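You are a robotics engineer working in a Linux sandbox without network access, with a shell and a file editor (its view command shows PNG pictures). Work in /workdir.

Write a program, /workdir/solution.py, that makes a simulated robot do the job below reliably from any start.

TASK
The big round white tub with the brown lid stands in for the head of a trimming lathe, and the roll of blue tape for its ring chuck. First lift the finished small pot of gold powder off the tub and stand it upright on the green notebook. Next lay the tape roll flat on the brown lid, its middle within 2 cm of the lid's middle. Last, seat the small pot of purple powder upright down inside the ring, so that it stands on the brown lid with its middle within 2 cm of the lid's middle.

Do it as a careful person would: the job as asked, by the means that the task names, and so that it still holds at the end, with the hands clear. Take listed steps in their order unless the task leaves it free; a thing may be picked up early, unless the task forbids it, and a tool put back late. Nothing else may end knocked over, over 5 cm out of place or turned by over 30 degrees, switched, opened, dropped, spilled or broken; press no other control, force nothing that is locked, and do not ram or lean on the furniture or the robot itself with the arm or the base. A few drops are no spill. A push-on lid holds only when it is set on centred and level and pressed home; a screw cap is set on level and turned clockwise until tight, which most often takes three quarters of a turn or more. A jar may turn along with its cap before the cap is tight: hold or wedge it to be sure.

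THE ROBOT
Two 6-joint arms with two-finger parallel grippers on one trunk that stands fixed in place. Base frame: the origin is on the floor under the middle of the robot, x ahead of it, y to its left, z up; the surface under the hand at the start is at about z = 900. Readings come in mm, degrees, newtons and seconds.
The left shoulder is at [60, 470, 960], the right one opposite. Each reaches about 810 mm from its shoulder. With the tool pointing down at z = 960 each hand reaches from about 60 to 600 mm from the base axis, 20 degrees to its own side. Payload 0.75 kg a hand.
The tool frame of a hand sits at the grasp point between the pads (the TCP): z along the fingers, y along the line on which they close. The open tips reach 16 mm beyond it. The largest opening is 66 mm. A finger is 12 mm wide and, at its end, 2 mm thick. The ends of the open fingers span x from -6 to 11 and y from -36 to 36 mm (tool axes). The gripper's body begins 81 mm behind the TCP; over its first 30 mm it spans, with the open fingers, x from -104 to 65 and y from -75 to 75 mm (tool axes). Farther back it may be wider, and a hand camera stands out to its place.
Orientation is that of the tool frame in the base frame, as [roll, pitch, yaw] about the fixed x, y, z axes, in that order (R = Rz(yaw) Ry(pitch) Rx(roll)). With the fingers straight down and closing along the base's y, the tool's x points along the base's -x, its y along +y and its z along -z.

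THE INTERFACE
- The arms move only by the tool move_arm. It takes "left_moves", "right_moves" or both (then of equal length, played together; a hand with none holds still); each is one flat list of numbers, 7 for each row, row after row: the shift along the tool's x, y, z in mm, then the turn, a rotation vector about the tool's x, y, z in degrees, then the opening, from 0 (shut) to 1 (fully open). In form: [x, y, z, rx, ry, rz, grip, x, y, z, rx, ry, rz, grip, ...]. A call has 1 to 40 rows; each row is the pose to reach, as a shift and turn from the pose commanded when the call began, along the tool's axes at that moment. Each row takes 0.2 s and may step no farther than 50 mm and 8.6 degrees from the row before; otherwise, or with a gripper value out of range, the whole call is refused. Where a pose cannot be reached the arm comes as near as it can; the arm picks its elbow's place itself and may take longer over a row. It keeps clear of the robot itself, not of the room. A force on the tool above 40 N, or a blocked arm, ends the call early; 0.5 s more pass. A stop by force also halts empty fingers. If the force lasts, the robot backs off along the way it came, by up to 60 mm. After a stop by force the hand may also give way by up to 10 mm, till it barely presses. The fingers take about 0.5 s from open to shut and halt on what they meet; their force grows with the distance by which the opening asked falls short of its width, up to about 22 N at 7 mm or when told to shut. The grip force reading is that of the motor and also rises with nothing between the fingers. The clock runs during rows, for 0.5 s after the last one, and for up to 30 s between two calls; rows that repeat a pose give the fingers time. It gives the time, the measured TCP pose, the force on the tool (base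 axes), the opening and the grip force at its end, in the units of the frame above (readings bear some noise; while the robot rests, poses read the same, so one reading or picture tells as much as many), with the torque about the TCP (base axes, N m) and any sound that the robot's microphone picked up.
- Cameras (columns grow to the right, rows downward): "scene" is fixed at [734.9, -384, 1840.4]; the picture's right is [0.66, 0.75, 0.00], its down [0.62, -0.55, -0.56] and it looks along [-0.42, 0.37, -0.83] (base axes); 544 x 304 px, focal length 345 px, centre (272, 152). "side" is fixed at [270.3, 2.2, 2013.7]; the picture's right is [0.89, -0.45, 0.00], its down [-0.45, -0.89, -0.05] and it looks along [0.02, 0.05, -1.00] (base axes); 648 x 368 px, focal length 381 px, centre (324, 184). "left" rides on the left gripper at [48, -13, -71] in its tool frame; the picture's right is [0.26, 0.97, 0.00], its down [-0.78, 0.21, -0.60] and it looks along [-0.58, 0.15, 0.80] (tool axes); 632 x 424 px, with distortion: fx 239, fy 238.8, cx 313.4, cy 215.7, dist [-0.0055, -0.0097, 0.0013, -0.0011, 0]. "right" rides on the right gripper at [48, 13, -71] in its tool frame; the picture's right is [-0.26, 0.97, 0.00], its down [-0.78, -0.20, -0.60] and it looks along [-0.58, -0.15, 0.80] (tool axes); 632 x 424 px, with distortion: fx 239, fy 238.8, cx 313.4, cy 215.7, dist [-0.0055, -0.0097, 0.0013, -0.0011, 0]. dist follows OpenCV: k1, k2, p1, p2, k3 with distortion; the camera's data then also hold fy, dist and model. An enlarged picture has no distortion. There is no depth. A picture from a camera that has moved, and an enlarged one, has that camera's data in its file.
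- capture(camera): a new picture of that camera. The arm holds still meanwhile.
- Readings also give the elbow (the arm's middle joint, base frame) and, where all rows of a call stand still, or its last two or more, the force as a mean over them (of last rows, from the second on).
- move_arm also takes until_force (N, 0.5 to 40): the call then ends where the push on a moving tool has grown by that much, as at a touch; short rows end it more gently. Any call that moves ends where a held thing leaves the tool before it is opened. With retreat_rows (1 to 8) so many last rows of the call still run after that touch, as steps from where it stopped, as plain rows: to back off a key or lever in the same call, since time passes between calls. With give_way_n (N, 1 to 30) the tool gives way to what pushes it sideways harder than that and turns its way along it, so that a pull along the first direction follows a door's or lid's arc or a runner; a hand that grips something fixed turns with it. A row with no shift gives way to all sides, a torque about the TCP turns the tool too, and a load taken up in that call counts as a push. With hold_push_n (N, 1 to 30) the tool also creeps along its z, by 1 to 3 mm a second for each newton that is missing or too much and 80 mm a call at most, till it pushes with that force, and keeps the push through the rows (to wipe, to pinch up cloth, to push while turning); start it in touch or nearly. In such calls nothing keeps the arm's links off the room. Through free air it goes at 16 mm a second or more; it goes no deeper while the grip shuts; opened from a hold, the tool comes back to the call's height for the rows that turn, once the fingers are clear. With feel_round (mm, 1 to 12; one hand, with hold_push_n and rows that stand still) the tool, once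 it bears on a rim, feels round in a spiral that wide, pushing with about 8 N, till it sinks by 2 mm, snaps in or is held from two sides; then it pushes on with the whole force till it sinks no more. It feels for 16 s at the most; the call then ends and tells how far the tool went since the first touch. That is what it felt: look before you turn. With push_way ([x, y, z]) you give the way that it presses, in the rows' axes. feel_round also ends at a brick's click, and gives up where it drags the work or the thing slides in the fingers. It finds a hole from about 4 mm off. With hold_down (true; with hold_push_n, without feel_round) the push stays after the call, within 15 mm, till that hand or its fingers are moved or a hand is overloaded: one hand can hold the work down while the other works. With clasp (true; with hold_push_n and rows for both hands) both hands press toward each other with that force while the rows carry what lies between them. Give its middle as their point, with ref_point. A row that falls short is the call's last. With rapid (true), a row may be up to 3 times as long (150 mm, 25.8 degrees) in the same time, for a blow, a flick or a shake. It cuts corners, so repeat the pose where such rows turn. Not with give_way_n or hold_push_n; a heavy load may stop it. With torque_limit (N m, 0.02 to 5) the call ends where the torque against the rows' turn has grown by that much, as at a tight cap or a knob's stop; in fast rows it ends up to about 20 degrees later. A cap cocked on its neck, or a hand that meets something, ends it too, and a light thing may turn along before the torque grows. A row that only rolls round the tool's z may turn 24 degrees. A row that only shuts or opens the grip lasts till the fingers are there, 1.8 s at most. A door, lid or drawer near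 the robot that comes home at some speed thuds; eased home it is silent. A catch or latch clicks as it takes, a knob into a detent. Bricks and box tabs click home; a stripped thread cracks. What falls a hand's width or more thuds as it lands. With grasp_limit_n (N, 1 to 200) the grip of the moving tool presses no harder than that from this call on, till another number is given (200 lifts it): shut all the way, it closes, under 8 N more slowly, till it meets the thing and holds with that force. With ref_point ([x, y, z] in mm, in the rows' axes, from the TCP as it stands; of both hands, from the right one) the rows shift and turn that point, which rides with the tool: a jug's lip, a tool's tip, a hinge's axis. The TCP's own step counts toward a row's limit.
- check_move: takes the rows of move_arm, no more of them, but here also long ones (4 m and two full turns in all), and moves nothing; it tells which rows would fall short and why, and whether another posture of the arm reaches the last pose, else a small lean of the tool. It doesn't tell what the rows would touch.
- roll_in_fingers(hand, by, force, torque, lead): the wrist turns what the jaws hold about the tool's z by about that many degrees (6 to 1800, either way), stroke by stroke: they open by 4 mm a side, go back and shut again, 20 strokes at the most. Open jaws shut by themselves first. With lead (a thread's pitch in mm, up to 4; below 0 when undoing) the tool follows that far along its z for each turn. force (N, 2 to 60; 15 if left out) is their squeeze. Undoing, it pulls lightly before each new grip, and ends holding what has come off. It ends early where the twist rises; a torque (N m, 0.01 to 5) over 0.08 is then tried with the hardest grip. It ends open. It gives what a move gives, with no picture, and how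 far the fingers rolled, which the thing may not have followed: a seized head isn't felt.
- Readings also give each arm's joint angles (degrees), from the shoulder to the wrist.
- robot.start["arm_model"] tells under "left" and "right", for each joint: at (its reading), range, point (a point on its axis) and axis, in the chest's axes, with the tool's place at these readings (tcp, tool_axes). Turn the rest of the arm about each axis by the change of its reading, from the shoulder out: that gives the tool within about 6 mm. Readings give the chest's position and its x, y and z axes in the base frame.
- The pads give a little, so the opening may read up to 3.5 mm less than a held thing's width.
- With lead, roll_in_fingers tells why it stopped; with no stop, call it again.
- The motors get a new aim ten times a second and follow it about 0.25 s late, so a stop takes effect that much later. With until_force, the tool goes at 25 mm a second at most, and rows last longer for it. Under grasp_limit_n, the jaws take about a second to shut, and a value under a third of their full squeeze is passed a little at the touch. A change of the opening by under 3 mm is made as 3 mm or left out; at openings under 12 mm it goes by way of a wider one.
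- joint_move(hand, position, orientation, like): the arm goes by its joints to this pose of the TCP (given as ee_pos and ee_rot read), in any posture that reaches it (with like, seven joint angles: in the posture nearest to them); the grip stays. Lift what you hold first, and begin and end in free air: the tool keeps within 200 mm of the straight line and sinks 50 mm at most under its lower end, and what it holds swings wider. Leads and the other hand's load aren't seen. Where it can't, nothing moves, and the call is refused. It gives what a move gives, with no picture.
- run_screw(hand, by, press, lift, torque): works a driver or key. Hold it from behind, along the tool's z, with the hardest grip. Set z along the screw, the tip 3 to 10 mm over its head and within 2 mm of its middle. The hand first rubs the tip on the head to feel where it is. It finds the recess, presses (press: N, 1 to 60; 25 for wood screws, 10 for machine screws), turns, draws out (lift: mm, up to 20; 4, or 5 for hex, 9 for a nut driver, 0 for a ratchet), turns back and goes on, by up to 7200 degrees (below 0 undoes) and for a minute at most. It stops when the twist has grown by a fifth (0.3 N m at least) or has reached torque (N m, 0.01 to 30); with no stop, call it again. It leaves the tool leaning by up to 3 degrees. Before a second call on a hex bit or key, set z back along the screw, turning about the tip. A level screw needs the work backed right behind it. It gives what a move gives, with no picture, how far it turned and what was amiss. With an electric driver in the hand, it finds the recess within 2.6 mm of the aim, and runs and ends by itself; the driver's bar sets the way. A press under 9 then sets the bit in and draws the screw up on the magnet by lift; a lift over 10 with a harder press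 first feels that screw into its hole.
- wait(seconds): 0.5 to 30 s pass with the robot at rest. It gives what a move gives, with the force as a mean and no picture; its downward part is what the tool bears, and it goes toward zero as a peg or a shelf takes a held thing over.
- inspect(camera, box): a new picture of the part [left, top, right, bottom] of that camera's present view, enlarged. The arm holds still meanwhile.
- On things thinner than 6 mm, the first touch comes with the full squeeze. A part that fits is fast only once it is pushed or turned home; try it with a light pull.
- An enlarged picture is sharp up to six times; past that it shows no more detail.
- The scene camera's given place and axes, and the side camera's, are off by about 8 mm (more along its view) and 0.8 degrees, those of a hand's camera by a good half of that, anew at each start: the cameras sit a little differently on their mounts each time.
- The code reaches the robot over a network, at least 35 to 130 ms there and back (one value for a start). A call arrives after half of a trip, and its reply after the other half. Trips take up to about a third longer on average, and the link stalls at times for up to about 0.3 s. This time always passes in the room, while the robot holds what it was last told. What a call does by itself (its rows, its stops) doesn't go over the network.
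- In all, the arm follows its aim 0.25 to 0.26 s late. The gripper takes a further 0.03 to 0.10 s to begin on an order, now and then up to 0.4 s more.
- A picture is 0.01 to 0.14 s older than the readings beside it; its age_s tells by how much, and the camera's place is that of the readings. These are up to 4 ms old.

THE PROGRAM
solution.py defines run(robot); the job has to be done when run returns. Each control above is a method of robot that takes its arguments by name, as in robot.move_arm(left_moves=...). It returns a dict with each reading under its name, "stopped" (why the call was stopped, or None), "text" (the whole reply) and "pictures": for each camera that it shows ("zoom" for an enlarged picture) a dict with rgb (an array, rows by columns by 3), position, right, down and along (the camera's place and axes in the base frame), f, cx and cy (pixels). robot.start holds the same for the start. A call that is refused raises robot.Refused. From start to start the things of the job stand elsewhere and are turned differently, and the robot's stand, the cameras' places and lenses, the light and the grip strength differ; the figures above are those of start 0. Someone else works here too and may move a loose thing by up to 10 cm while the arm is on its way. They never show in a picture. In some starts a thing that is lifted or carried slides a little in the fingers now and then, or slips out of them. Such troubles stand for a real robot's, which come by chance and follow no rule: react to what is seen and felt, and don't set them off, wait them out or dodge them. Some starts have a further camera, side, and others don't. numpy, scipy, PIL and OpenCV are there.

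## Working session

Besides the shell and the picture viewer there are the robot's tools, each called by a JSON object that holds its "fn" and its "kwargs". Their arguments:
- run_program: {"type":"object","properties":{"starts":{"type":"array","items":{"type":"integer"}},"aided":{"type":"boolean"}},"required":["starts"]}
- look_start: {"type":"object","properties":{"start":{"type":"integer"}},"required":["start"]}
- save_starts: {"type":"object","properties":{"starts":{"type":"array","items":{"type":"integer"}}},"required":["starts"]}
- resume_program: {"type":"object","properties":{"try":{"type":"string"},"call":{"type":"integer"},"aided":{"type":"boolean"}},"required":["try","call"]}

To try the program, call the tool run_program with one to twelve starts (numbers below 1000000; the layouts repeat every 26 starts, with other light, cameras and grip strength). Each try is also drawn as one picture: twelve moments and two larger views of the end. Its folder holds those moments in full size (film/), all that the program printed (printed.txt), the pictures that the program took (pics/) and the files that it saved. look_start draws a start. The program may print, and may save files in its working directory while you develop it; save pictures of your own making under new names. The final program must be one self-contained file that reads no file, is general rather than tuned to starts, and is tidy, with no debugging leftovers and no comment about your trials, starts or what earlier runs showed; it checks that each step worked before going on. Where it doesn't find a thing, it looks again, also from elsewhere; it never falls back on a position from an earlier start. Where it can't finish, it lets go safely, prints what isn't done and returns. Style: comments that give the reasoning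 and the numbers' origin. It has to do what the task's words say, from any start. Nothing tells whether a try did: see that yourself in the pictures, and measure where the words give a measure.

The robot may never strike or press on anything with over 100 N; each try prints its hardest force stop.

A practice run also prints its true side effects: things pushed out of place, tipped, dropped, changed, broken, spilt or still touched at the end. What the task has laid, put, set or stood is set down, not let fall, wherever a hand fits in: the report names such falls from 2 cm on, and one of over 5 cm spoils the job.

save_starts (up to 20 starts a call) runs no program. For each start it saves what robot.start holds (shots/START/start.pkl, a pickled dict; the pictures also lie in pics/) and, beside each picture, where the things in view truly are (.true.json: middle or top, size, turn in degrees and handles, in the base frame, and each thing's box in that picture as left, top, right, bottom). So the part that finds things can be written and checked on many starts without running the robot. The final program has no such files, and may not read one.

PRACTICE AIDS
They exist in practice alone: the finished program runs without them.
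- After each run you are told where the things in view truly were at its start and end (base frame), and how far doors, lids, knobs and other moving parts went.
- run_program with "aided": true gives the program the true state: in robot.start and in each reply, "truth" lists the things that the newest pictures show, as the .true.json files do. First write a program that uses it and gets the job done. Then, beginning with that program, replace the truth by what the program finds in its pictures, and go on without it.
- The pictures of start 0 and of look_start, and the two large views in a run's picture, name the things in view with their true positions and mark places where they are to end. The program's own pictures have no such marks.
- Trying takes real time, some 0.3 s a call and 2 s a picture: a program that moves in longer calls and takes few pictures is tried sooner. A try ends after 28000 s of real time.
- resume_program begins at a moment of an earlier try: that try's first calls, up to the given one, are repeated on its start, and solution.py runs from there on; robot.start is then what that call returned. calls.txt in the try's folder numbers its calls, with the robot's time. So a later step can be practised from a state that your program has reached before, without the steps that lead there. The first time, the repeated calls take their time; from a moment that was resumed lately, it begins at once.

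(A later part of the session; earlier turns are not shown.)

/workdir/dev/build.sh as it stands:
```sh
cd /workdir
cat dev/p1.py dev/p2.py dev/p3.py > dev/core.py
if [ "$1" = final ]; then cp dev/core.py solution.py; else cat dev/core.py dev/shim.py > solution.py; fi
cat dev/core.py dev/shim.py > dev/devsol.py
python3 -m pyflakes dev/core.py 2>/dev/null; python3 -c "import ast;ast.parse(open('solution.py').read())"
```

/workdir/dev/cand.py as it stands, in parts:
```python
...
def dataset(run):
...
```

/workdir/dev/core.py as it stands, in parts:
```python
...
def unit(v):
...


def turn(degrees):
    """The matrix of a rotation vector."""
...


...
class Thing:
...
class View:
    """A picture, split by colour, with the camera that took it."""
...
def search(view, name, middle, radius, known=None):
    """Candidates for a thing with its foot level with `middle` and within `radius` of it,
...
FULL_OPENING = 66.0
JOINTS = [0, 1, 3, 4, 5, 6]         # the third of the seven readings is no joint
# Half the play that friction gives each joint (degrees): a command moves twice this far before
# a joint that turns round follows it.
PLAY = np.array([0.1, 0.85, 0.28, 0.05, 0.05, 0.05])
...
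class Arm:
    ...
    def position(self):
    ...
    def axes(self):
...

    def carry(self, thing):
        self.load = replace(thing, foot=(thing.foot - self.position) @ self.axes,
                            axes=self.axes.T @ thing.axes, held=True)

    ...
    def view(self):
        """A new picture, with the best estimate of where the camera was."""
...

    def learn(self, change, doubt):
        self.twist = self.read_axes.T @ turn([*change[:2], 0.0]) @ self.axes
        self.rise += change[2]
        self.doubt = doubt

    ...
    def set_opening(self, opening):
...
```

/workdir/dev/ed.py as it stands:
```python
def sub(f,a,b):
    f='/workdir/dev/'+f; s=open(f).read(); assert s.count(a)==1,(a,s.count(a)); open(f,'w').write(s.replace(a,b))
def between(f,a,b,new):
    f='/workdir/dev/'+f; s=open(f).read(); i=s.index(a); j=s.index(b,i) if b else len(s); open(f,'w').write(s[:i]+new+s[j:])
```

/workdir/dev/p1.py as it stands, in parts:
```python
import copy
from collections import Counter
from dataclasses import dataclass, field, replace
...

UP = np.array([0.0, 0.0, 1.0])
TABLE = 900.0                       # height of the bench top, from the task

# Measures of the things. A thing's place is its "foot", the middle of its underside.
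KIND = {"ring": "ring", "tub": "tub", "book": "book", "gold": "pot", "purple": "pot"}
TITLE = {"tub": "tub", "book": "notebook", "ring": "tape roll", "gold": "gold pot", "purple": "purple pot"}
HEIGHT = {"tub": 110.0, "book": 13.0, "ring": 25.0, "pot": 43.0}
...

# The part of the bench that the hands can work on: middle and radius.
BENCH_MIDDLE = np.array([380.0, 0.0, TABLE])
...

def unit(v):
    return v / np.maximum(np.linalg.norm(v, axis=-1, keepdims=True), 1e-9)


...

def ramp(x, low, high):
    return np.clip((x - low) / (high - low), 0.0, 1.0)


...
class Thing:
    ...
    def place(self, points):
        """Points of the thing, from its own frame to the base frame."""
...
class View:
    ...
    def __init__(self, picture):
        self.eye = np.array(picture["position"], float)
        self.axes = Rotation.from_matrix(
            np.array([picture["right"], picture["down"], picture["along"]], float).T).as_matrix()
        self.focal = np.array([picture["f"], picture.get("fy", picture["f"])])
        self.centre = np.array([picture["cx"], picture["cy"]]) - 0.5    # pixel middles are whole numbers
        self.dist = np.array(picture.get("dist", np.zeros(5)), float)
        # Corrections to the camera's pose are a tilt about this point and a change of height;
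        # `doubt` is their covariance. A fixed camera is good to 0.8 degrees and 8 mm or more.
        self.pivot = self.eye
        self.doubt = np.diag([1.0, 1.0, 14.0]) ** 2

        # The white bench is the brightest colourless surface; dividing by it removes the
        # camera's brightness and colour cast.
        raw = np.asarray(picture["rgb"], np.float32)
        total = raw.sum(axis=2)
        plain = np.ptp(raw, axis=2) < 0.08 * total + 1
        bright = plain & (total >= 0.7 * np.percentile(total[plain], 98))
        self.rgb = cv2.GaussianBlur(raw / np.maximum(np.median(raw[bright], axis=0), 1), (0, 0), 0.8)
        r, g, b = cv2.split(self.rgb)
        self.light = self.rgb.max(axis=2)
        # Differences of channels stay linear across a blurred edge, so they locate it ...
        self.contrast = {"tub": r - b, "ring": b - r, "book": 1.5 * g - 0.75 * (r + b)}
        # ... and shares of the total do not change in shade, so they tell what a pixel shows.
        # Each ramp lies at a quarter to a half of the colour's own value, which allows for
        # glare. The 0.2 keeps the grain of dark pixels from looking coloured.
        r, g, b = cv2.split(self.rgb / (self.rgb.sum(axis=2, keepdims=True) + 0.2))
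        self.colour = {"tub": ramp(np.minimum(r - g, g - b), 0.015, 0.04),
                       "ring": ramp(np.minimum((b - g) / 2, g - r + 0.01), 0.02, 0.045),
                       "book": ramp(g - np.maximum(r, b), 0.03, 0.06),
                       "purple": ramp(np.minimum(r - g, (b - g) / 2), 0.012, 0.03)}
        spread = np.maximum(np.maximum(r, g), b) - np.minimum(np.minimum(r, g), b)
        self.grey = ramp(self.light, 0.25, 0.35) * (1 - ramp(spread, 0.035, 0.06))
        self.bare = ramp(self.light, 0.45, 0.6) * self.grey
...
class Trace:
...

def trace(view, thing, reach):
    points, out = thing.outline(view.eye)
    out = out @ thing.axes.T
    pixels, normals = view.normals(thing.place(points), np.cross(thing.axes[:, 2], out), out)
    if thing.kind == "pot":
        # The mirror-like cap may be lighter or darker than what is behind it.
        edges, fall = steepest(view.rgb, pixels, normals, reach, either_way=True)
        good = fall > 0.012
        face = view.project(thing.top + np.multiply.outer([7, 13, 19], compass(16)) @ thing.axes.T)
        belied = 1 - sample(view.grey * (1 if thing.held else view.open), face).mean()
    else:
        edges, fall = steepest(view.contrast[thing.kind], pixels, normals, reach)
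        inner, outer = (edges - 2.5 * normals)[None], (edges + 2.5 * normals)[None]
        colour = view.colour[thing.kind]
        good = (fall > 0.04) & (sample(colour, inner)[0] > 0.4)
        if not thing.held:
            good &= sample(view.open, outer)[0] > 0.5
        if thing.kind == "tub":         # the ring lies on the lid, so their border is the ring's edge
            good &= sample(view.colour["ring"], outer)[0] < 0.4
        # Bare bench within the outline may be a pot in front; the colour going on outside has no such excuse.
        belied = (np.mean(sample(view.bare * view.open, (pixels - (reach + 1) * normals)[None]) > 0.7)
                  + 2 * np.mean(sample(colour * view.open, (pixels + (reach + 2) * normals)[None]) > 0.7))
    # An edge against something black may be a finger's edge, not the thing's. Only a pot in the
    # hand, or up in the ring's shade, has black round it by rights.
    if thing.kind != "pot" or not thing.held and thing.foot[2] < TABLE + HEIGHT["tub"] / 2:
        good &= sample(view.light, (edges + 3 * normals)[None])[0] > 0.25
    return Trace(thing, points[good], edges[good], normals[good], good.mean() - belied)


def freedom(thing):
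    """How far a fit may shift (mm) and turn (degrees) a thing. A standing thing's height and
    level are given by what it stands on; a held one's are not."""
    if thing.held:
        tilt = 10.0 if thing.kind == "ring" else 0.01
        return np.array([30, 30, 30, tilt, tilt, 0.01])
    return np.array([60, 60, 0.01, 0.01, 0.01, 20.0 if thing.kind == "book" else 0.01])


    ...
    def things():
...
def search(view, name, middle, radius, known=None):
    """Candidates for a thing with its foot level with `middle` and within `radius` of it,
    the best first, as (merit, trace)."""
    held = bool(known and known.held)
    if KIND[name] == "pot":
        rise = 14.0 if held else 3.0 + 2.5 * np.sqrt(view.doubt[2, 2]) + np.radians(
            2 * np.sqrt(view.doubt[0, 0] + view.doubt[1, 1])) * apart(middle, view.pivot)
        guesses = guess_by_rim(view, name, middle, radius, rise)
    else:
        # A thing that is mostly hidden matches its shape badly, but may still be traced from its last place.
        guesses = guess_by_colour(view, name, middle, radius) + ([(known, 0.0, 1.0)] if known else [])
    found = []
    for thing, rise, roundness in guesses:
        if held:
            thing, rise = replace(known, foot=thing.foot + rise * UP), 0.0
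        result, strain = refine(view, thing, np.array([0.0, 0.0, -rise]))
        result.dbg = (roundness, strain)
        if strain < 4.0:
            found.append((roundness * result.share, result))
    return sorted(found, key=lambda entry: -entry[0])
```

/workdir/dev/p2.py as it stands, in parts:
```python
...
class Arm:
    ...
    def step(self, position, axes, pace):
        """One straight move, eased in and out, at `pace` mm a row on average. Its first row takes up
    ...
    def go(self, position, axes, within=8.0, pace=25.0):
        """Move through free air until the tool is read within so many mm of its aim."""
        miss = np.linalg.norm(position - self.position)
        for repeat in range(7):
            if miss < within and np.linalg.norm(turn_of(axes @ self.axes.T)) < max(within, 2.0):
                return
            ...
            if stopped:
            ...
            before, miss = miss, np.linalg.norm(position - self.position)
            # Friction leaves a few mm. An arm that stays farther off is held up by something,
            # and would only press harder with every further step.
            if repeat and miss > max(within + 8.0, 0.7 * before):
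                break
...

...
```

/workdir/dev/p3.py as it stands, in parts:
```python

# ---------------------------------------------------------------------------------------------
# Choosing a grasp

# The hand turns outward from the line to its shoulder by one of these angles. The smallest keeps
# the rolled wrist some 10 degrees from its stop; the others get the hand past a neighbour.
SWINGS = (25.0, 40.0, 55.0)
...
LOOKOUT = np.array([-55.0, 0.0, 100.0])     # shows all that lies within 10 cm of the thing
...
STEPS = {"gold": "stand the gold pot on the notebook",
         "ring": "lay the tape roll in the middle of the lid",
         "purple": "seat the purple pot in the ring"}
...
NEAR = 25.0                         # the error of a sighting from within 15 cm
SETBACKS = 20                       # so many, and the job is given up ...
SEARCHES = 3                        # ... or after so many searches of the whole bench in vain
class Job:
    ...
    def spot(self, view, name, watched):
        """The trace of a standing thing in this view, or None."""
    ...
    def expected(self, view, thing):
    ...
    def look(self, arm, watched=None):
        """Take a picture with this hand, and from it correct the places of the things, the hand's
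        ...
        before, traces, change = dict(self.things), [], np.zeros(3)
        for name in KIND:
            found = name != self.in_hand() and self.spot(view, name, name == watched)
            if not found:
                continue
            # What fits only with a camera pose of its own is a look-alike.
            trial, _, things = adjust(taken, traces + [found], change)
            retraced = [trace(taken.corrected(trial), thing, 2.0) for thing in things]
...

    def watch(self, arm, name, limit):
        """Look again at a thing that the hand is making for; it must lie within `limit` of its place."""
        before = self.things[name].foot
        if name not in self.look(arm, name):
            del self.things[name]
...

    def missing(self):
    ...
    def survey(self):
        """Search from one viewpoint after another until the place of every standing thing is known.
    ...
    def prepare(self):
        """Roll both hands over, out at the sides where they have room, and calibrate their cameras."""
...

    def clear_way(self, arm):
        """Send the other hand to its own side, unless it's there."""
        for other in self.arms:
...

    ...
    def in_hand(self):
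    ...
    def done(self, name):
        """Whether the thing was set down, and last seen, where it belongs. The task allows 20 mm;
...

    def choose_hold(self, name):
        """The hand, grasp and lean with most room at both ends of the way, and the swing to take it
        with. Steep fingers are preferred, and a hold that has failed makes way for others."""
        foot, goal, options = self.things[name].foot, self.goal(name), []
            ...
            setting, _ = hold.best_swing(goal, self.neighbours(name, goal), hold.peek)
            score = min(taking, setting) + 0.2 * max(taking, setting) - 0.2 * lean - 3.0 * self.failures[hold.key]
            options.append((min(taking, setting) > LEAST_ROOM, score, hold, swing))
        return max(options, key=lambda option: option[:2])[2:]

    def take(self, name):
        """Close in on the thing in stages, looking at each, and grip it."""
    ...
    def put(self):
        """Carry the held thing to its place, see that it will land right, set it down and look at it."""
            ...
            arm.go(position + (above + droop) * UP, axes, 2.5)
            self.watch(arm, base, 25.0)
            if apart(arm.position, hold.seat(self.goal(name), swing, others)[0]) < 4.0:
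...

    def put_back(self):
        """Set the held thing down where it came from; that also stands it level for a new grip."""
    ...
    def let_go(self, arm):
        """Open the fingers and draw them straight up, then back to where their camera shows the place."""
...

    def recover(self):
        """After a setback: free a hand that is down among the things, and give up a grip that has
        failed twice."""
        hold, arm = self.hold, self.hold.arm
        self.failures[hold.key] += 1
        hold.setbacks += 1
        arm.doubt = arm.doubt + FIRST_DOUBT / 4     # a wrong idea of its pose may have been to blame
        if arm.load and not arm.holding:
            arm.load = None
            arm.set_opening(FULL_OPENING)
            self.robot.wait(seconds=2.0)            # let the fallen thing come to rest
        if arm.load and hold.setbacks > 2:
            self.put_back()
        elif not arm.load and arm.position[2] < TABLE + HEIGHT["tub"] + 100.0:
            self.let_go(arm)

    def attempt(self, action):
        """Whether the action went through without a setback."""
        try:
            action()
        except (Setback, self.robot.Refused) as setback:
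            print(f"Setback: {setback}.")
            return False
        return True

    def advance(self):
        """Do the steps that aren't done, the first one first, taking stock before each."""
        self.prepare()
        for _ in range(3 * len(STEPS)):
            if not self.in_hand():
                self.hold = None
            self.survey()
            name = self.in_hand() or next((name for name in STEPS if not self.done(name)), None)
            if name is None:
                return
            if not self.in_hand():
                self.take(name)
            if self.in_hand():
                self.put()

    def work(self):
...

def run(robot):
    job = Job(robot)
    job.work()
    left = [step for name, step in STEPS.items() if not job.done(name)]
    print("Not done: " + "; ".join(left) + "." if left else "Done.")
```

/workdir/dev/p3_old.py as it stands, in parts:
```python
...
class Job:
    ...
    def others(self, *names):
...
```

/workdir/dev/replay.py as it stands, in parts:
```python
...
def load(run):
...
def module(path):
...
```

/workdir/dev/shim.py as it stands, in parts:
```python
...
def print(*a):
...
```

View /tmp/m.png

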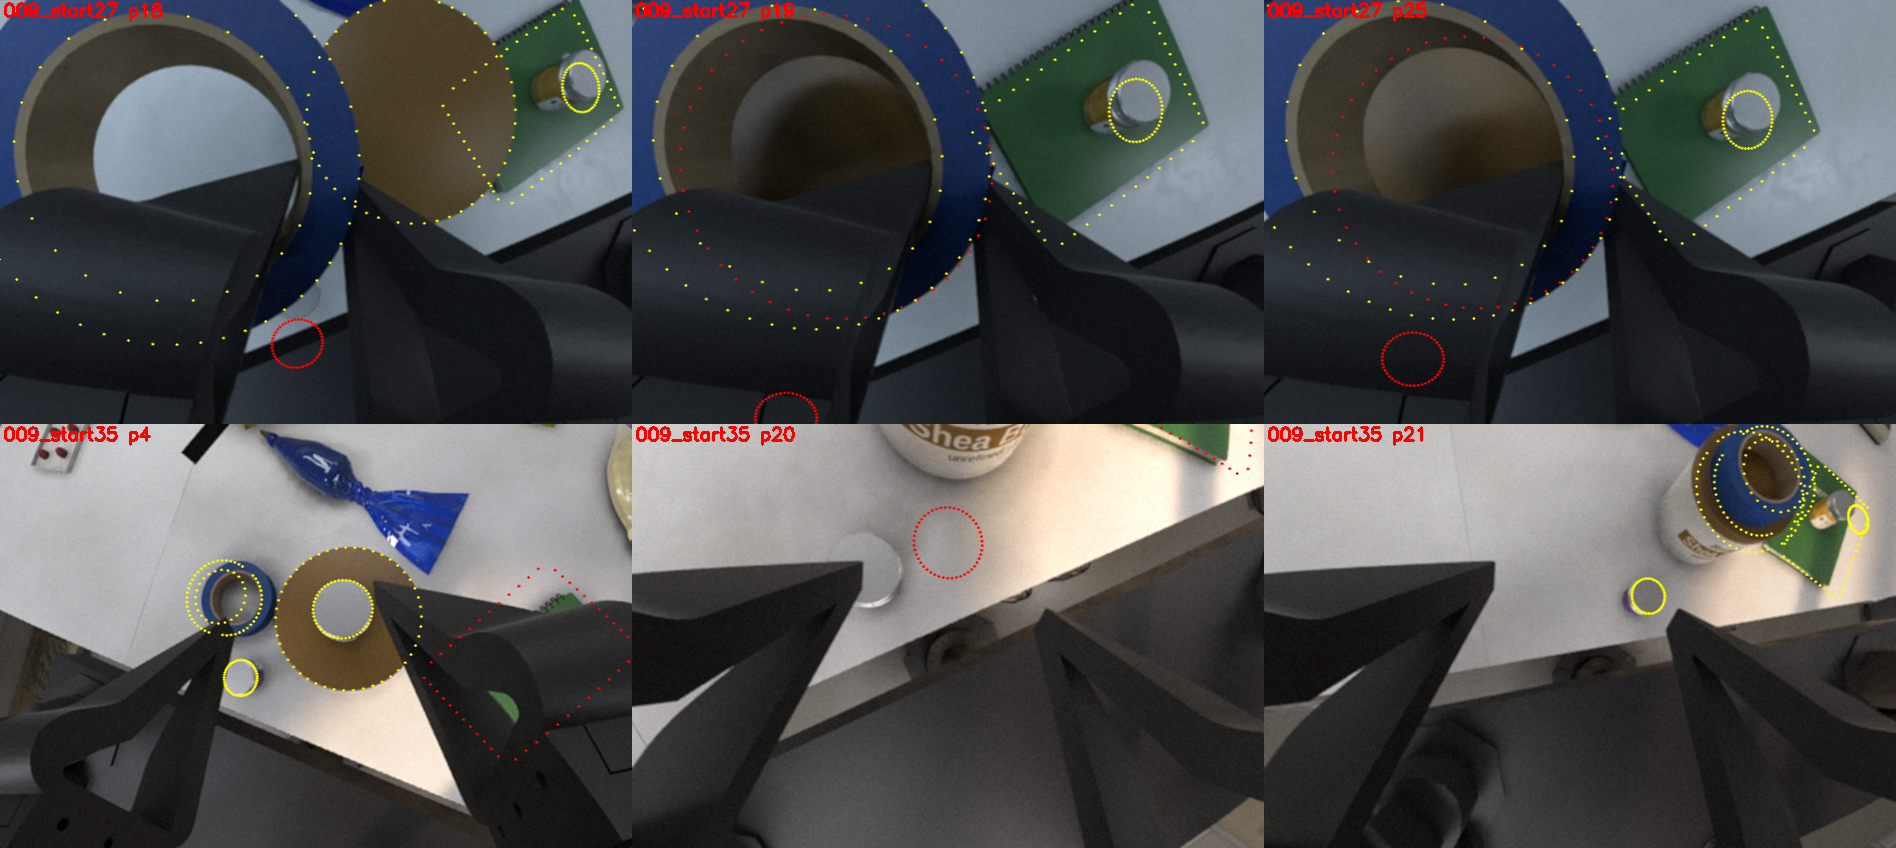

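```bash
cd /workdir; grep -n 'purple(' runs/009_start35/trace.txt | sed -E 's/ tw.*\] (tub|ring|book|gold)/ \1/' | cut -c1-150| head; grep -h 'look' runs/009*/trace.txt | grep -oE '(purple|gold|ring|tub|book)(\(-?[0-9]+,-?[0-9]+[^)]*\)|\[[^]]*\])' | python3 -c "
import sys,re
for l in sys.stdin:
    v=list(map(int,re.findall(r'-?\d+',l)))
    if '[' in l or abs(v[0])+abs(v[1])>45: print(l.strip(),end=' ')"
```

```text
3:[10|p3] 29s look l [ 266.7  274.  1183.9] ring(11,17) tub(20,16) book(30,11) gold(20,15) purple(13,11)
5:[13|p4] 37s look r [ 384.1   -7.  1155.4] ring(11,17) tub(8,-9) gold(7,-9) purple(14,-10)
25:[64|p18] 110s look l [ 435.1   53.1 1035.5] ring*(7,11,2;t0) tub(8,11) book(3,-13) purple(7,-44) load[-9.7 45.7 15.7] tilt 0.4 w18.2
31:[76|p21] 128s look l [ 269.1  272.6 1171.1] ring(8,13) tub(8,13) book(3,-13) gold(5,-10) purple(13,12)
33:[80|p22] 139s look r [ 269.    94.6 1037.1] ring(8,13) tub(8,13) purple(11,-8)
34:[82|p23] 141s look r [311.  111.5 976.7] tw[1.6 1.4 1.2] rise 6.4 sd[1.5 1.1 1.2] purple(10,-9)
35:[87|p24] 147s look r [308.5 112.3 940.2] tw[1.8 1.4 1.4] rise 7.7 sd[1.5 1.1 0.8] purple(10,-8)
41:[103|p28] 171s look r [ 365.7  -32.3 1150.2] ring(8,-9) tub(8,-9) book(3,-13) purple(6,-11)
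42:[107|p29] 180s look l [ 269.   272.4 1171.1] ring(8,-9) tub(8,-9) book(3,-13) gold(5,-10) purple(6,-11)
book(-25,22) purple(-45,18) book(-25,22) book(-25,22) book(-25,22) gold(-33,29) purple(7,-44) 
```

```bash
cd /workdir; python3 dev/replay.py 009_start35:18 008_start10:17 009_start28:16
```

```text
(no output)
```

View /tmp/m.png

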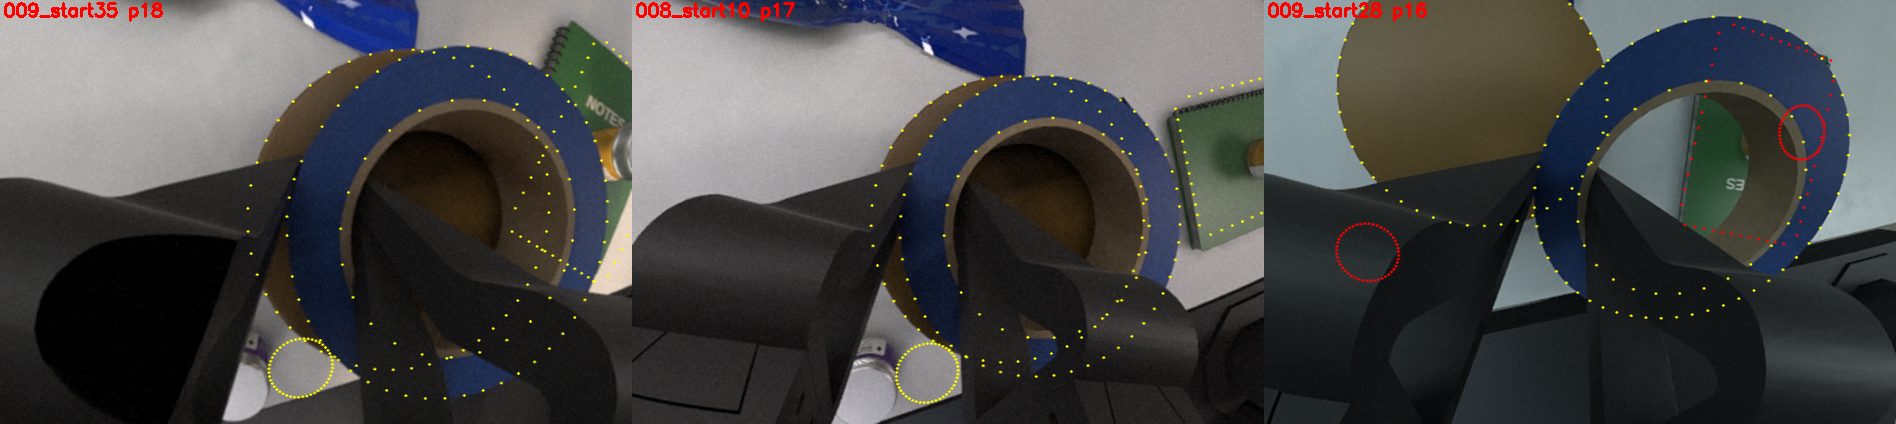

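```bash
cd /workdir; python3 - <<'E'
import sys; sys.path.insert(0,'/workdir/dev')
from ed import *
sub('p3.py','''        for name in KIND:
            found = name != self.in_hand() and self.spot(view, name, name == watched)
            if not found:''','''        for name in KIND:
            # Past a load the bench shows through gaps, which pass for caps too easily.
            if name == self.in_hand() or arm.load and KIND[name] == "pot":
                continue
            found = self.spot(view, name, name == watched)
            if not found:''')
sub('p3.py','''    def watch(self, arm, name, limit):
        """Look again at a thing that the hand is making for; it must lie within `limit` of its place."""
        before = self.things[name].foot
        if name not in self.look(arm, name):''','''    def watch(self, arm, name, limit, may_hide=False):
        """Look again at a thing that the hand is making for; it must lie within `limit` of its place."""
        before = self.things[name].foot
        if name not in self.look(arm, name) and not may_hide:''')
sub('p3.py','''            self.watch(arm, base, 25.0)''','''            self.watch(arm, base, 25.0, may_hide=True)''')
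sub('p3.py','''            score = min(taking, setting) + 0.2 * max(taking, setting) - 0.2 * lean - 3.0 * self.failures[hold.key]
''','''            score = (min(taking, setting) + 0.2 * max(taking, setting) - 0.2 * lean
                     + 3.0 * (np.sign(grasp[1]) * arm.sign - self.failures[hold.key]))
''')
sub('p3.py','''        with. Steep fingers are preferred, and a hold that has failed makes way for others."""''','''        with. Steep fingers are preferred, and the side of the ring that has the camera outside it.
        A hold that has failed makes way for others."""''')
sub('p2.py','''            # Friction leaves a few mm. An arm that stays farther off is held up by something,
            # and would only press harder with every further step.
            if repeat and miss > max(within + 8.0, 0.7 * before):''','''            # A joint that sticks and breaks free leaves up to 15 mm. An arm that stays farther off
            # is held up by something, and would only press harder with every further step.
            if repeat and miss > max(within + 5.0, 20.0, 0.7 * before):''')
E
sh dev/build.sh; for d in runs/00[5-9]*; do echo -n "${d:5}: "; grep -oE '(gold|purple|ring)\*\([^)]*\)' $d/trace.txt | sed -E 's/\*\(.*;t/ /; s/\)//' | awk '{if($2>m[$1])m[$1]=$2} END{printf "g%d r%d p%d; ", m["gold"],m["ring"],m["purple"]}'; done; echo; grep -ohE '(gold|purple)\*.*load\[[^]]*\]' runs/00[7-9]*/trace.txt | sed -E 's/.*load\[//; s/\]//' | python3 -c "
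import sys,numpy as np
A=np.array([list(map(float,l.split())) for l in sys.stdin]); print(np.percentile(np.linalg.norm(A[:,[0,2]],axis=1),[0,1,50,99,100]))"
```

```text
005_start0: g0 r0 p0; 005_start1: g0 r0 p0; 005_start2: g0 r0 p0; 006_start2: g1 r6 p4; 006_start3: g1 r2 p1; 006_start4: g2 r1 p1; 006_start5: g1 r5 p1; 006_start6: g1 r2 p2; 006_start7: g1 r2 p0; 007_start10: g9 r19 p0; 007_start11: g1 r3 p1; 007_start12: g1 r1 p0; 007_start13: g1 r1 p1; 007_start14: g1 r1 p1; 007_start15: g1 r4 p2; 007_start16: g1 r5 p1; 007_start17: g1 r4 p1; 007_start8: g1 r7 p3; 007_start9: g1 r1 p2; 008_start10: g2 r0 p4; 008_start18: g1 r3 p1; 008_start19: g1 r4 p1; 008_start20: g1 r4 p1; 008_start21: g1 r4 p1; 008_start22: g3 r2 p6; 008_start23: g1 r6 p1; 008_start24: g1 r1 p0; 008_start25: g4 r4 p2; 008_start26: g1 r2 p2; 009_start26: g2 r6 p2; 009_start27: g2 r13 p1; 009_start28: g1 r21 p4; 009_start29: g1 r4 p1; 009_start30: g2 r1 p1; 009_start31: g1 r10 p1; 009_start32: g4 r6 p2; 009_start33: g1 r2 p3; 009_start34: g1 r5 p2; 009_start35: g4 r1 p1; 009_start36: g1 r3 p1; 009_start37: g1 r4 p1; 
[34.22513696 35.12292699 38.86720983 43.73390919 44.24624278]grep: runs/005_start0/trace.txt: No such file or directory
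grep: runs/005_start1/trace.txt: No such file or directory
grep: runs/005_start2/trace.txt: No such file or directory
```

```bash
cd /workdir; cat > dev/tilt.py <<'E'
import sys;sys.path.insert(0,'dev')
from cand import *
np.set_printoptions(precision=1,suppress=True,linewidth=200)
S=module('/workdir/dev/core.py')
for run in sys.argv[1:]:
    d,D=load(run); L=dataset(run); out=[]; ref=None
    for e in L:
        if e['load'] and e['load'][0]=='ring':
            n=e['axes'].T@e['load'][2][:,2]; f=e['axes'].T@(e['load'][1]-e['eye'])
            rel=lambda v: e0['axes']@v
            h=S.unit((e0['axes'][:,2]-e0['axes'][:,1]*0)*[1,1,0]); 
            out.append((np.degrees(np.arcsin(lev.T@rel(n)))[:2], lev.T@(e0['eye']+rel(f)-e0['things']['ring'][0])))
        elif not out and 'ring' in e['things']:
            e0=e; side='left'; a=np.array(D['start']['pictures'][side]['along']); 
            Rt=S.Rotation.from_euler('xyz',D['start'][side+'_ee_rot'],degrees=True).as_matrix(); z=e['axes']@S.View(D['start']['pictures'][side]).axes.T@Rt[:,2] if e['pic'] else 0
            h=S.unit(z*[1,1,0]); lev=np.stack([h,np.cross(S.UP,h),S.UP],1)
    print(run,'normal (ahead,left), foot shift:',*[f'{a}{b}' for a,b in out[:5]])
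    g=[(e['left_opening'],e['left_grip_force']) for k,kw,e in D['log'] if 'left_opening' in e and 10<e['left_opening']<25]; print('    ',g[:3])
E
python3 dev/tilt.py 007_start10 009_start28 009_start31 009_start27 008_start23 009_start26 009_start33 008_start19
```

```text
007_start10 normal (ahead,left), foot shift: [-20.9  -0.4][12.4  1.2 -5.9]
     [(17.8, 33.4), (16.1, 32.8), (16.1, 33.1)]
009_start28 normal (ahead,left), foot shift: [-22.2   0.1][15.   1.4 -5.3] [-23.    0.3][15.8  1.6 -5.2] [-22.5   0.6][15.5  1.5 -5.1]
     [(19.7, 24.8), (17.6, 25.0), (16.9, 25.5)]
009_start31 normal (ahead,left), foot shift: [-9.5 -1.7][ 5.2 -0.7 -5.2] [-9.7 -1.4][ 5.2 -0.6 -5.2] [-9.7 -1.5][ 5.2 -0.6 -5.2] [-9.7 -1.5][ 5.2 -0.6 -5.1]
     [(18.7, 22.7), (18.7, 23.4), (17.7, 23.2)]
009_start27 normal (ahead,left), foot shift: [-3.6  0. ][ 0.6 -1.2 -1.3] [-8.9  0.8][ 3.6 -0.9 -2.8] [-8.4  1.2][ 3.6 -0.9 -2.8] [-8.8  0.7][ 3.7 -0.9 -3. ] [-9.   0.7][ 3.8 -0.9 -3. ]
     [(17.9, 29.7), (17.5, 30.1), (17.5, 30.2)]
008_start23 normal (ahead,left), foot shift: [-4.9 -1.5][ 3.7 -0.8  0.2] [-4.9 -1.2][ 3.7 -0.8  0.2] [-4.9 -1.3][ 3.8 -0.8  0.2]
     [(17.2, 23.4), (19.4, 23.8), (18.8, 23.8)]
009_start26 normal (ahead,left), foot shift: [-4.9  0.4][ 3.8 -1.9 -2.3] [-4.8  0.6][ 3.9 -1.9 -2.4] [-4.9  0.5][ 3.9 -1.9 -2.3]
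     [(18.1, 21.1), (18.1, 21.1), (17.3, 18.8)]
009_start33 normal (ahead,left), foot shift: [1.2 0. ][-1.9 -0.1 -3.1] [0.8 0.2][-1.9 -0.1 -3.1] [0.8 0.2][-2.  -0.1 -3. ]
     [(17.9, 32.7), (17.9, 32.6), (17.9, 32.8)]
008_start19 normal (ahead,left), foot shift: [-0.2  0.8][-1.7  2.4 -2.4] [-0.2  0.3][-1.8  2.7 -2.3] [-0.3  0.2][-1.8  2.7 -2.3] [-4.1 -0.7][ 0.5  2.5 -3.5]
     [(18.4, 30.6), (18.4, 30.8), (18.4, 31.1)]
```

```bash
cd /workdir; python3 - <<'E'
import sys;sys.path.insert(0,'dev')
from cand import *
np.set_printoptions(precision=1,suppress=True,linewidth=200)
S=module('/workdir/dev/core.py')
for run,n in (('009_start28',16),('007_start10',15),('009_start27',24)):
    e=[e for e in dataset(run) if e['n']==n][0]; v=view(S,e); v.open[:]=1
    t=S.Thing(*e['load'],True); ax=S.unit(np.cross(t.axes[:,2],S.UP)); piv=t.foot+40*t.axes[:,2]; out=[]
    for a in (0,22,30,36,44):
        Rm=S.turn(a*ax); g=S.replace(t,foot=piv+Rm@(t.foot-piv),axes=Rm@t.axes)
        f=S.search(v,'ring',g.foot,20,g); b=f[0][1].thing
        out.append((a,round(float(f[0][0]),2),round(float(np.linalg.norm(b.foot-t.foot)),1),round(float(np.degrees(np.arccos(min(1,b.axes[:,2]@t.axes[:,2])))),1)))
    print(run,out)
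E
```

```text
009_start28 [(0, 0.65, 0.0, 0.1), (22, 0.64, 0.0, 0.0), (30, 0.65, 0.0, 0.1), (36, 0.65, 0.2, 0.2), (44, 0.65, 0.2, 0.2)]
007_start10 [(0, 0.64, 0.0, 0.0), (22, 0.63, 0.0, 0.1), (30, 0.64, 0.4, 0.4), (36, 0.64, 0.2, 0.2), (44, 0.61, 0.3, 0.3)]
009_start27 [(0, 0.37, 0.0, 0.1), (22, 0.37, 0.0, 0.2), (30, 0.37, 0.1, 0.2), (36, 0.33, 0.0, 0.0), (44, 0.28, 0.6, 1.1)]
```

```bash
cd /workdir; python3 - <<'E'
import sys; sys.path.insert(0,'/workdir/dev')
from ed import *
sub('p1.py','''import copy
from collections''','''"""Change the work on a stand-in lathe: gold pot off the tub and onto the notebook, tape roll onto
the lid, purple pot into the roll.

The readings of the soft arms are off by some mm and degrees, and the fixed cameras by more than the
fingers have to spare. So all is seen with the hands' own cameras, relative to the fingers: known
outlines are fitted to each picture, which gives the things' places and the hand's true tilt and
height. A hand closes in on a thing in stages and looks at each. Whatever is not as expected is a
setback, after which the job takes stock and goes on with the first step that isn't done.

Lengths are in mm and angles in degrees; points are in the base frame unless it says otherwise.
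"""

import copy
from collections''')
sub('p1.py','''UP = np.array([0.0, 0.0, 1.0])
''','''# ---------------------------------------------------------------------------------------------
# The things, and how they are seen

UP = np.array([0.0, 0.0, 1.0])
''')
sub('p1.py','''# Measures of the things. A thing's place is its "foot", the middle of its underside.''','''# The things' own measures. A thing's place is its "foot", the middle of its underside.''')
between('p1.py','# The part of the bench that','def unit','''# The part of the bench that the hands can work on: a circle, cut off where the reach ends ahead.
BENCH_MIDDLE = np.array([380.0, 0.0, TABLE])
BENCH_RADIUS = 560.0
BENCH_DEPTH = 660.0

# How much of an outline has to be found (for a cap, times how round its edges are) to believe in
# a thing: anywhere, and where it's expected. Straight edges that happen to touch an outline give
# a third of it at most. A cap has no colour to back it, so it needs that third everywhere.
LEAST_MERIT = {"tub": (0.35, 0.12), "book": (0.35, 0.12), "ring": (0.35, 0.12), "pot": (0.4, 0.33)}
# Variances of a hand's tilt (about x and y) and height: at first, as the robot's data give them;
# what each picture adds; and what each mm of travel adds, since the errors change with posture.
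FIRST_DOUBT = np.diag([4.0, 4.0, 10.0]) ** 2
JITTER = np.diag([0.2, 0.2, 0.7]) ** 2
DRIFT = np.diag([0.6, 0.6, 2.5]) ** 2 / 100.0


''')
sub('p1.py','''        # `doubt` is their covariance. A fixed camera is good to 0.8 degrees and 8 mm or more.
        self.pivot = self.eye
        self.doubt = np.diag([1.0, 1.0, 14.0]) ** 2
''','''        # `doubt` is their covariance.
        self.pivot, self.doubt = self.eye, FIRST_DOUBT
''')
sub('p1.py','''        self.focal = np.array([picture["f"], picture.get("fy", picture["f"])])''','''        self.focal = np.array([picture["f"], picture.get("fy", picture["f"])])''')
sub('p1.py','''        result.dbg = (roundness, strain)
''','')
sub('p1.py','''        # Each ramp lies at a quarter to a half of the colour's own value, which allows for
        # glare. The 0.2''','''        # Each ramp lies at a quarter to a half of the colour's own value, which allows for
        # glare. The 0.2''')
sub('p1.py','''def trace(view, thing, reach):
    points''','''def trace(view, thing, reach):
    """Look for the thing's edges within `reach` pixels of where its outline should show. An edge
    has to stand out from the grain, which after blurring is about 1 % of white."""
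    points''')
sub('p1.py','''def ramp(x, low, high):
''','''def ramp(x, low, high):
    """0 up to `low`, 1 from `high` on."""
''')
sub('p1.py','''def unit(v):
''','''def unit(v):
''')
sub('p1.py','''    level are given by what it stands on; a held one's are not."""''','''    level are given by what it stands on; a held one's are not. A held pot's tilt doesn't show from
    above, but it hangs by its cap, and the ring's bore takes it up to 15 degrees askew."""''')
sub('p1.py','''    held = bool(known and known.held)
    if KIND[name] == "pot":
''','''    held = bool(known and known.held)
    if KIND[name] == "pot":
        # A held pot can slide by its cap's height; a standing one's height is as doubtful as the camera's.
''')
sub('p1.py','''        if strain < 4.0:
''','''        if strain < 4.0:            # more is a look-alike of another size
''')

sub('p2.py','''# Half the play that friction gives each joint (degrees): a command moves twice this far before
# a joint that turns round follows it.''','''# Half the play of each joint, its friction over its stiffness: a command moves twice this far
# before a joint that turns round follows it.''')
sub('p2.py','''    def learn(self, change, doubt):
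''','''    def learn(self, change, doubt):
        """Take over a picture's correction of the hand's tilt and height."""
''')
sub('p2.py','''    def carry(self, thing):
''','''    def carry(self, thing):
        """Note that a thing in this place is held."""
''')

between('p3.py','    def recover(self','def run(robot','''    def recover(self):
        """After a setback: free a hand that is down among the things, and give up a grip that keeps
        failing."""
        if not self.hold:
            return
        hold, arm = self.hold, self.hold.arm
        self.failures[hold.key] += 1
        hold.setbacks += 1
        arm.doubt = arm.doubt + FIRST_DOUBT / 4     # a wrong idea of its pose may have been to blame
        if arm.load and not arm.holding:
            arm.load = None
            arm.set_opening(FULL_OPENING)
            self.robot.wait(seconds=2.0)            # let the fallen thing come to rest
        if arm.load and hold.setbacks > 2:
            self.put_back()
        elif not arm.load and arm.position[2] < TABLE + HEIGHT["tub"] + LOOKOUT[2]:
            self.let_go(arm)

    def attempt(self, action):
        """Whether the action went through without a setback."""
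        try:
            action()
        except (Setback, self.robot.Refused) as setback:
            print(f"Setback: {setback}.")
            return False
        return True

    def advance(self):
        """Take stock, and do the first step that isn't done, if there is one."""
        if not self.in_hand():
            self.hold = None
        self.prepare()
        self.survey()
        if not self.in_hand() and self.remaining():
            self.take(self.remaining()[0])
        if self.in_hand():
            self.put()

    def work(self):
        for _ in range(ROUNDS):
            if self.searches == SEARCHES or not (self.remaining() or self.missing()):
                break
            if not self.attempt(self.advance):
                self.attempt(self.recover)
        # Finished or not, end with the hands empty and out of the way.
        for _ in range(3):
            if self.in_hand() and not self.attempt(self.put_back):
                self.attempt(self.recover)
        self.attempt(self.clear_way)


''')
between('p3.py','def run(robot',None,'''def run(robot):
    job = Job(robot)
    job.work()
    for name in job.remaining():
        print(f"Not done: {STEPS[name]}.")
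    if job.in_hand():
        print(f"The {TITLE[job.in_hand()]} is still in the hand: there was no safe way to set it down.")
    if not job.remaining():
        print("Done.")
''')
sub('p3.py','''    def choose_hold(self, name):''','''    def remaining(self):
        return [name for name in STEPS if not self.done(name)]

    def choose_hold(self, name):''')
sub('p3.py','''    def clear_way(self, arm):
        """Send the other hand to its own side, unless it's there."""''','''    def clear_way(self, arm=None):
        """Send any hand but this one to its own side, unless it's there."""''')
sub('p3.py','''SETBACKS = 20                       # so many, and the job is given up ...''','''ROUNDS = 24                         # the job takes three; it's given up after so many ...''')
E
sh dev/build.sh; cat dev/p3.py | sed -n 1,125p; awk 'length>110' dev/core.py | wc -l; awk 'length>120' dev/core.py
```

```text
# ---------------------------------------------------------------------------------------------
# Choosing a grasp

# The hand turns outward from the line to its shoulder by one of these angles. The smallest keeps
# the rolled wrist some 10 degrees from its stop; the others get the hand past a neighbour.
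SWINGS = (25.0, 40.0, 55.0)
# The tub is out of reach with the fingers straight down. From 32 degrees on the camera looks down
# on the work; over 53 the hand's body would come down to the bench.
LEANS = np.arange(32.0, 54.0, 3.0)
# Points on the fingers' outer sides and on the hand's body (tool axes), from the robot's data.
FINGER_HULL = np.array([[x, side * y, z] for x in (-10, 10) for side in (-1, 1)
                        for y, z in ((36, 16), (47, -4), (56, -30), (66, -55))], float)
BODY_HULL = np.array([[x, y, -81] for x in (-40, 10, 65) for y in (-75, -38, 0, 38, 75)]
                     + [[x, y, z] for x, z in ((-70, -90), (-104, -94), (-112, -135)) for y in (-25, 0, 25)], float)
# Where the grasp point goes, from the thing's foot: ahead, to the left, up. A pot is held by its cap,
# so high that the fingertips stay over the ring when it's seated. The ring is too wide for the
# hand and is held by its wall, at its side, where its weight doesn't swing it about the pads.
GRASPS = {"pot": [np.array([-1.5, 0.0, 39.0])],
          "ring": [np.array([-2.0, side * 47.0, 20.0]) for side in (1, -1)]}
OPENING = {"pot": FULL_OPENING, "ring": 44.0}           # while the fingers come and go
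HELD_WIDTH = {"pot": (42.0, 54.0), "ring": (13.0, 24.0)}    # 51 and 18 mm, less the pads' give
# Places of the hand near a grasp, again as ahead, left, up.
LOOKOUT = np.array([-55.0, 0.0, 100.0])     # shows all that lies within 10 cm of the thing
HOVER = np.array([0.0, 0.0, 40.0])          # leaves the fingertips 2 cm over the thing
CLEARANCE = 25.0                            # the soft joints dip by up to 15 mm on the way
# The hulls are drawn generously, so a plan may eat into them by this much.
LEAST_ROOM = -5.0


def room(arm, position, axes, others, shifts=()):
    """The least distance of the hand from the end of its reach, the bench and the other things,
    at a grasp, hovering over it, and at further places near it."""
    shifts = np.array([0 * UP, HOVER, *shifts])[:, None]
    body = position + shifts + BODY_HULL @ axes.T
    points = np.hstack([body, position + shifts + FINGER_HULL @ axes.T])
    stretch = max(np.linalg.norm(arm.wrist(position + shift, axes)) for shift in (0 * UP, HOVER))
    return min([FULL_STRETCH + LEAST_ROOM - stretch, body[..., 2].min() - TABLE]
               + [np.maximum(-other.margin(points), points[..., 2] - other.top[2]).min() for other in others])


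@dataclass
class Hold:
    """A way to hold a thing; it stays the same from taking it to setting it down."""
    name: str
    arm: Arm
    grasp: np.ndarray
    lean: float
    source: np.ndarray = None       # where the thing was taken from
    setbacks: int = 0

    @property
    def key(self):
        return self.name, self.arm.side, self.grasp[1]

    @property
    def peek(self):
        """From straight above, the load hides its place. It shows from short of it and to one side."""
        if self.name == "ring":
            return np.array([-55.0, -105.0 * np.sign(self.grasp[1]), 45.0])
        return np.array([-55.0, 60.0 * self.arm.sign, 70.0])

    def stance(self, foot, swing):
        """The tool's position and axes for a thing at `foot`, and the level axes of its heading."""
        position = foot
        for _ in range(2):
            heading = self.arm.heading(position, swing)
            position = foot + turn(heading * UP) @ self.grasp
        return position, tool_axes(heading, self.lean), turn(heading * UP)

    def room(self, foot, swing, others, *places):
        position, axes, level = self.stance(foot, swing)
        return room(self.arm, position, axes, others, [level @ place for place in (LOOKOUT, *places)])

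    def best_swing(self, foot, others, *places):
        """The swing with most room, as (score, swing); room over 25 mm is of no further use."""
        return max((min(self.room(foot, swing, others, *places), 25.0) - 0.05 * (swing - SWINGS[0]), swing)
                   for swing in SWINGS)

    def seat(self, foot, swing, others):
        """The tool's position and axes that put the held thing level with its foot here, and how
        far its lowest edge then hangs below its foot. A thing that has swung about the pads is
        levelled by the hand as far as that has room; the surface does the rest."""
        load = self.arm.load
        _, planned, _ = self.stance(foot, swing)
        tilt = np.degrees(np.cross(planned @ load.axes[:, 2], UP))
        position = foot - turn(tilt) @ planned @ load.foot
        enough = min(room(self.arm, position, planned, others), 15.0)
        part = next(part for part in (1.0, 0.75, 0.5, 0.25, 0.0)
                    if room(self.arm, position, turn(part * tilt) @ planned, others) >= enough - 0.1)
        return position, turn(part * tilt) @ planned, RADIUS[load.kind] * np.radians((1 - part) * np.linalg.norm(tilt))


# ---------------------------------------------------------------------------------------------
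# The job

STEPS = {"gold": "stand the gold pot on the notebook",
         "ring": "lay the tape roll in the middle of the lid",
         "purple": "seat the purple pot in the ring"}
BASES = {"gold": ("book",), "ring": ("tub",), "purple": ("ring", "tub")}     # what each is set on or in
# The left hand's places to wait and to search from; the right hand's are their mirror images.
# They lie 10 cm over the tallest stack, and between them show all of the bench that is in reach.
REST = np.array([320.0, 440.0, 1150.0])
VIEWPOINTS = np.array([[270.0, 270.0, 1170.0], [390.0, 130.0, 1160.0], [450.0, 380.0, 1160.0],
                       [230.0, 60.0, 1160.0]])
MOVED = 125.0                       # someone may move a thing by 10 cm; the rest is for errors
NEAR = 25.0                         # the error of a sighting from within 15 cm
ROUNDS = 24                         # the job takes three; it's given up after so many ...
SEARCHES = 3                        # ... or after so many searches of the whole bench in vain


class Job:
    def __init__(self, robot):
        self.robot = robot
        self.arms = [Arm(robot, "left"), Arm(robot, "right")]
        self.things = {}            # where each standing thing was seen last
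        self.stale = set()          # those of them that have to be seen again
        self.hold = None            # the hold that is being taken or used
        self.touched = set()
        self.placed = set()         # what a hand has set down in its place, not just let fall there
        self.failures = Counter()   # setbacks, by hold
        self.searches = 0

    # Seeing
11
```

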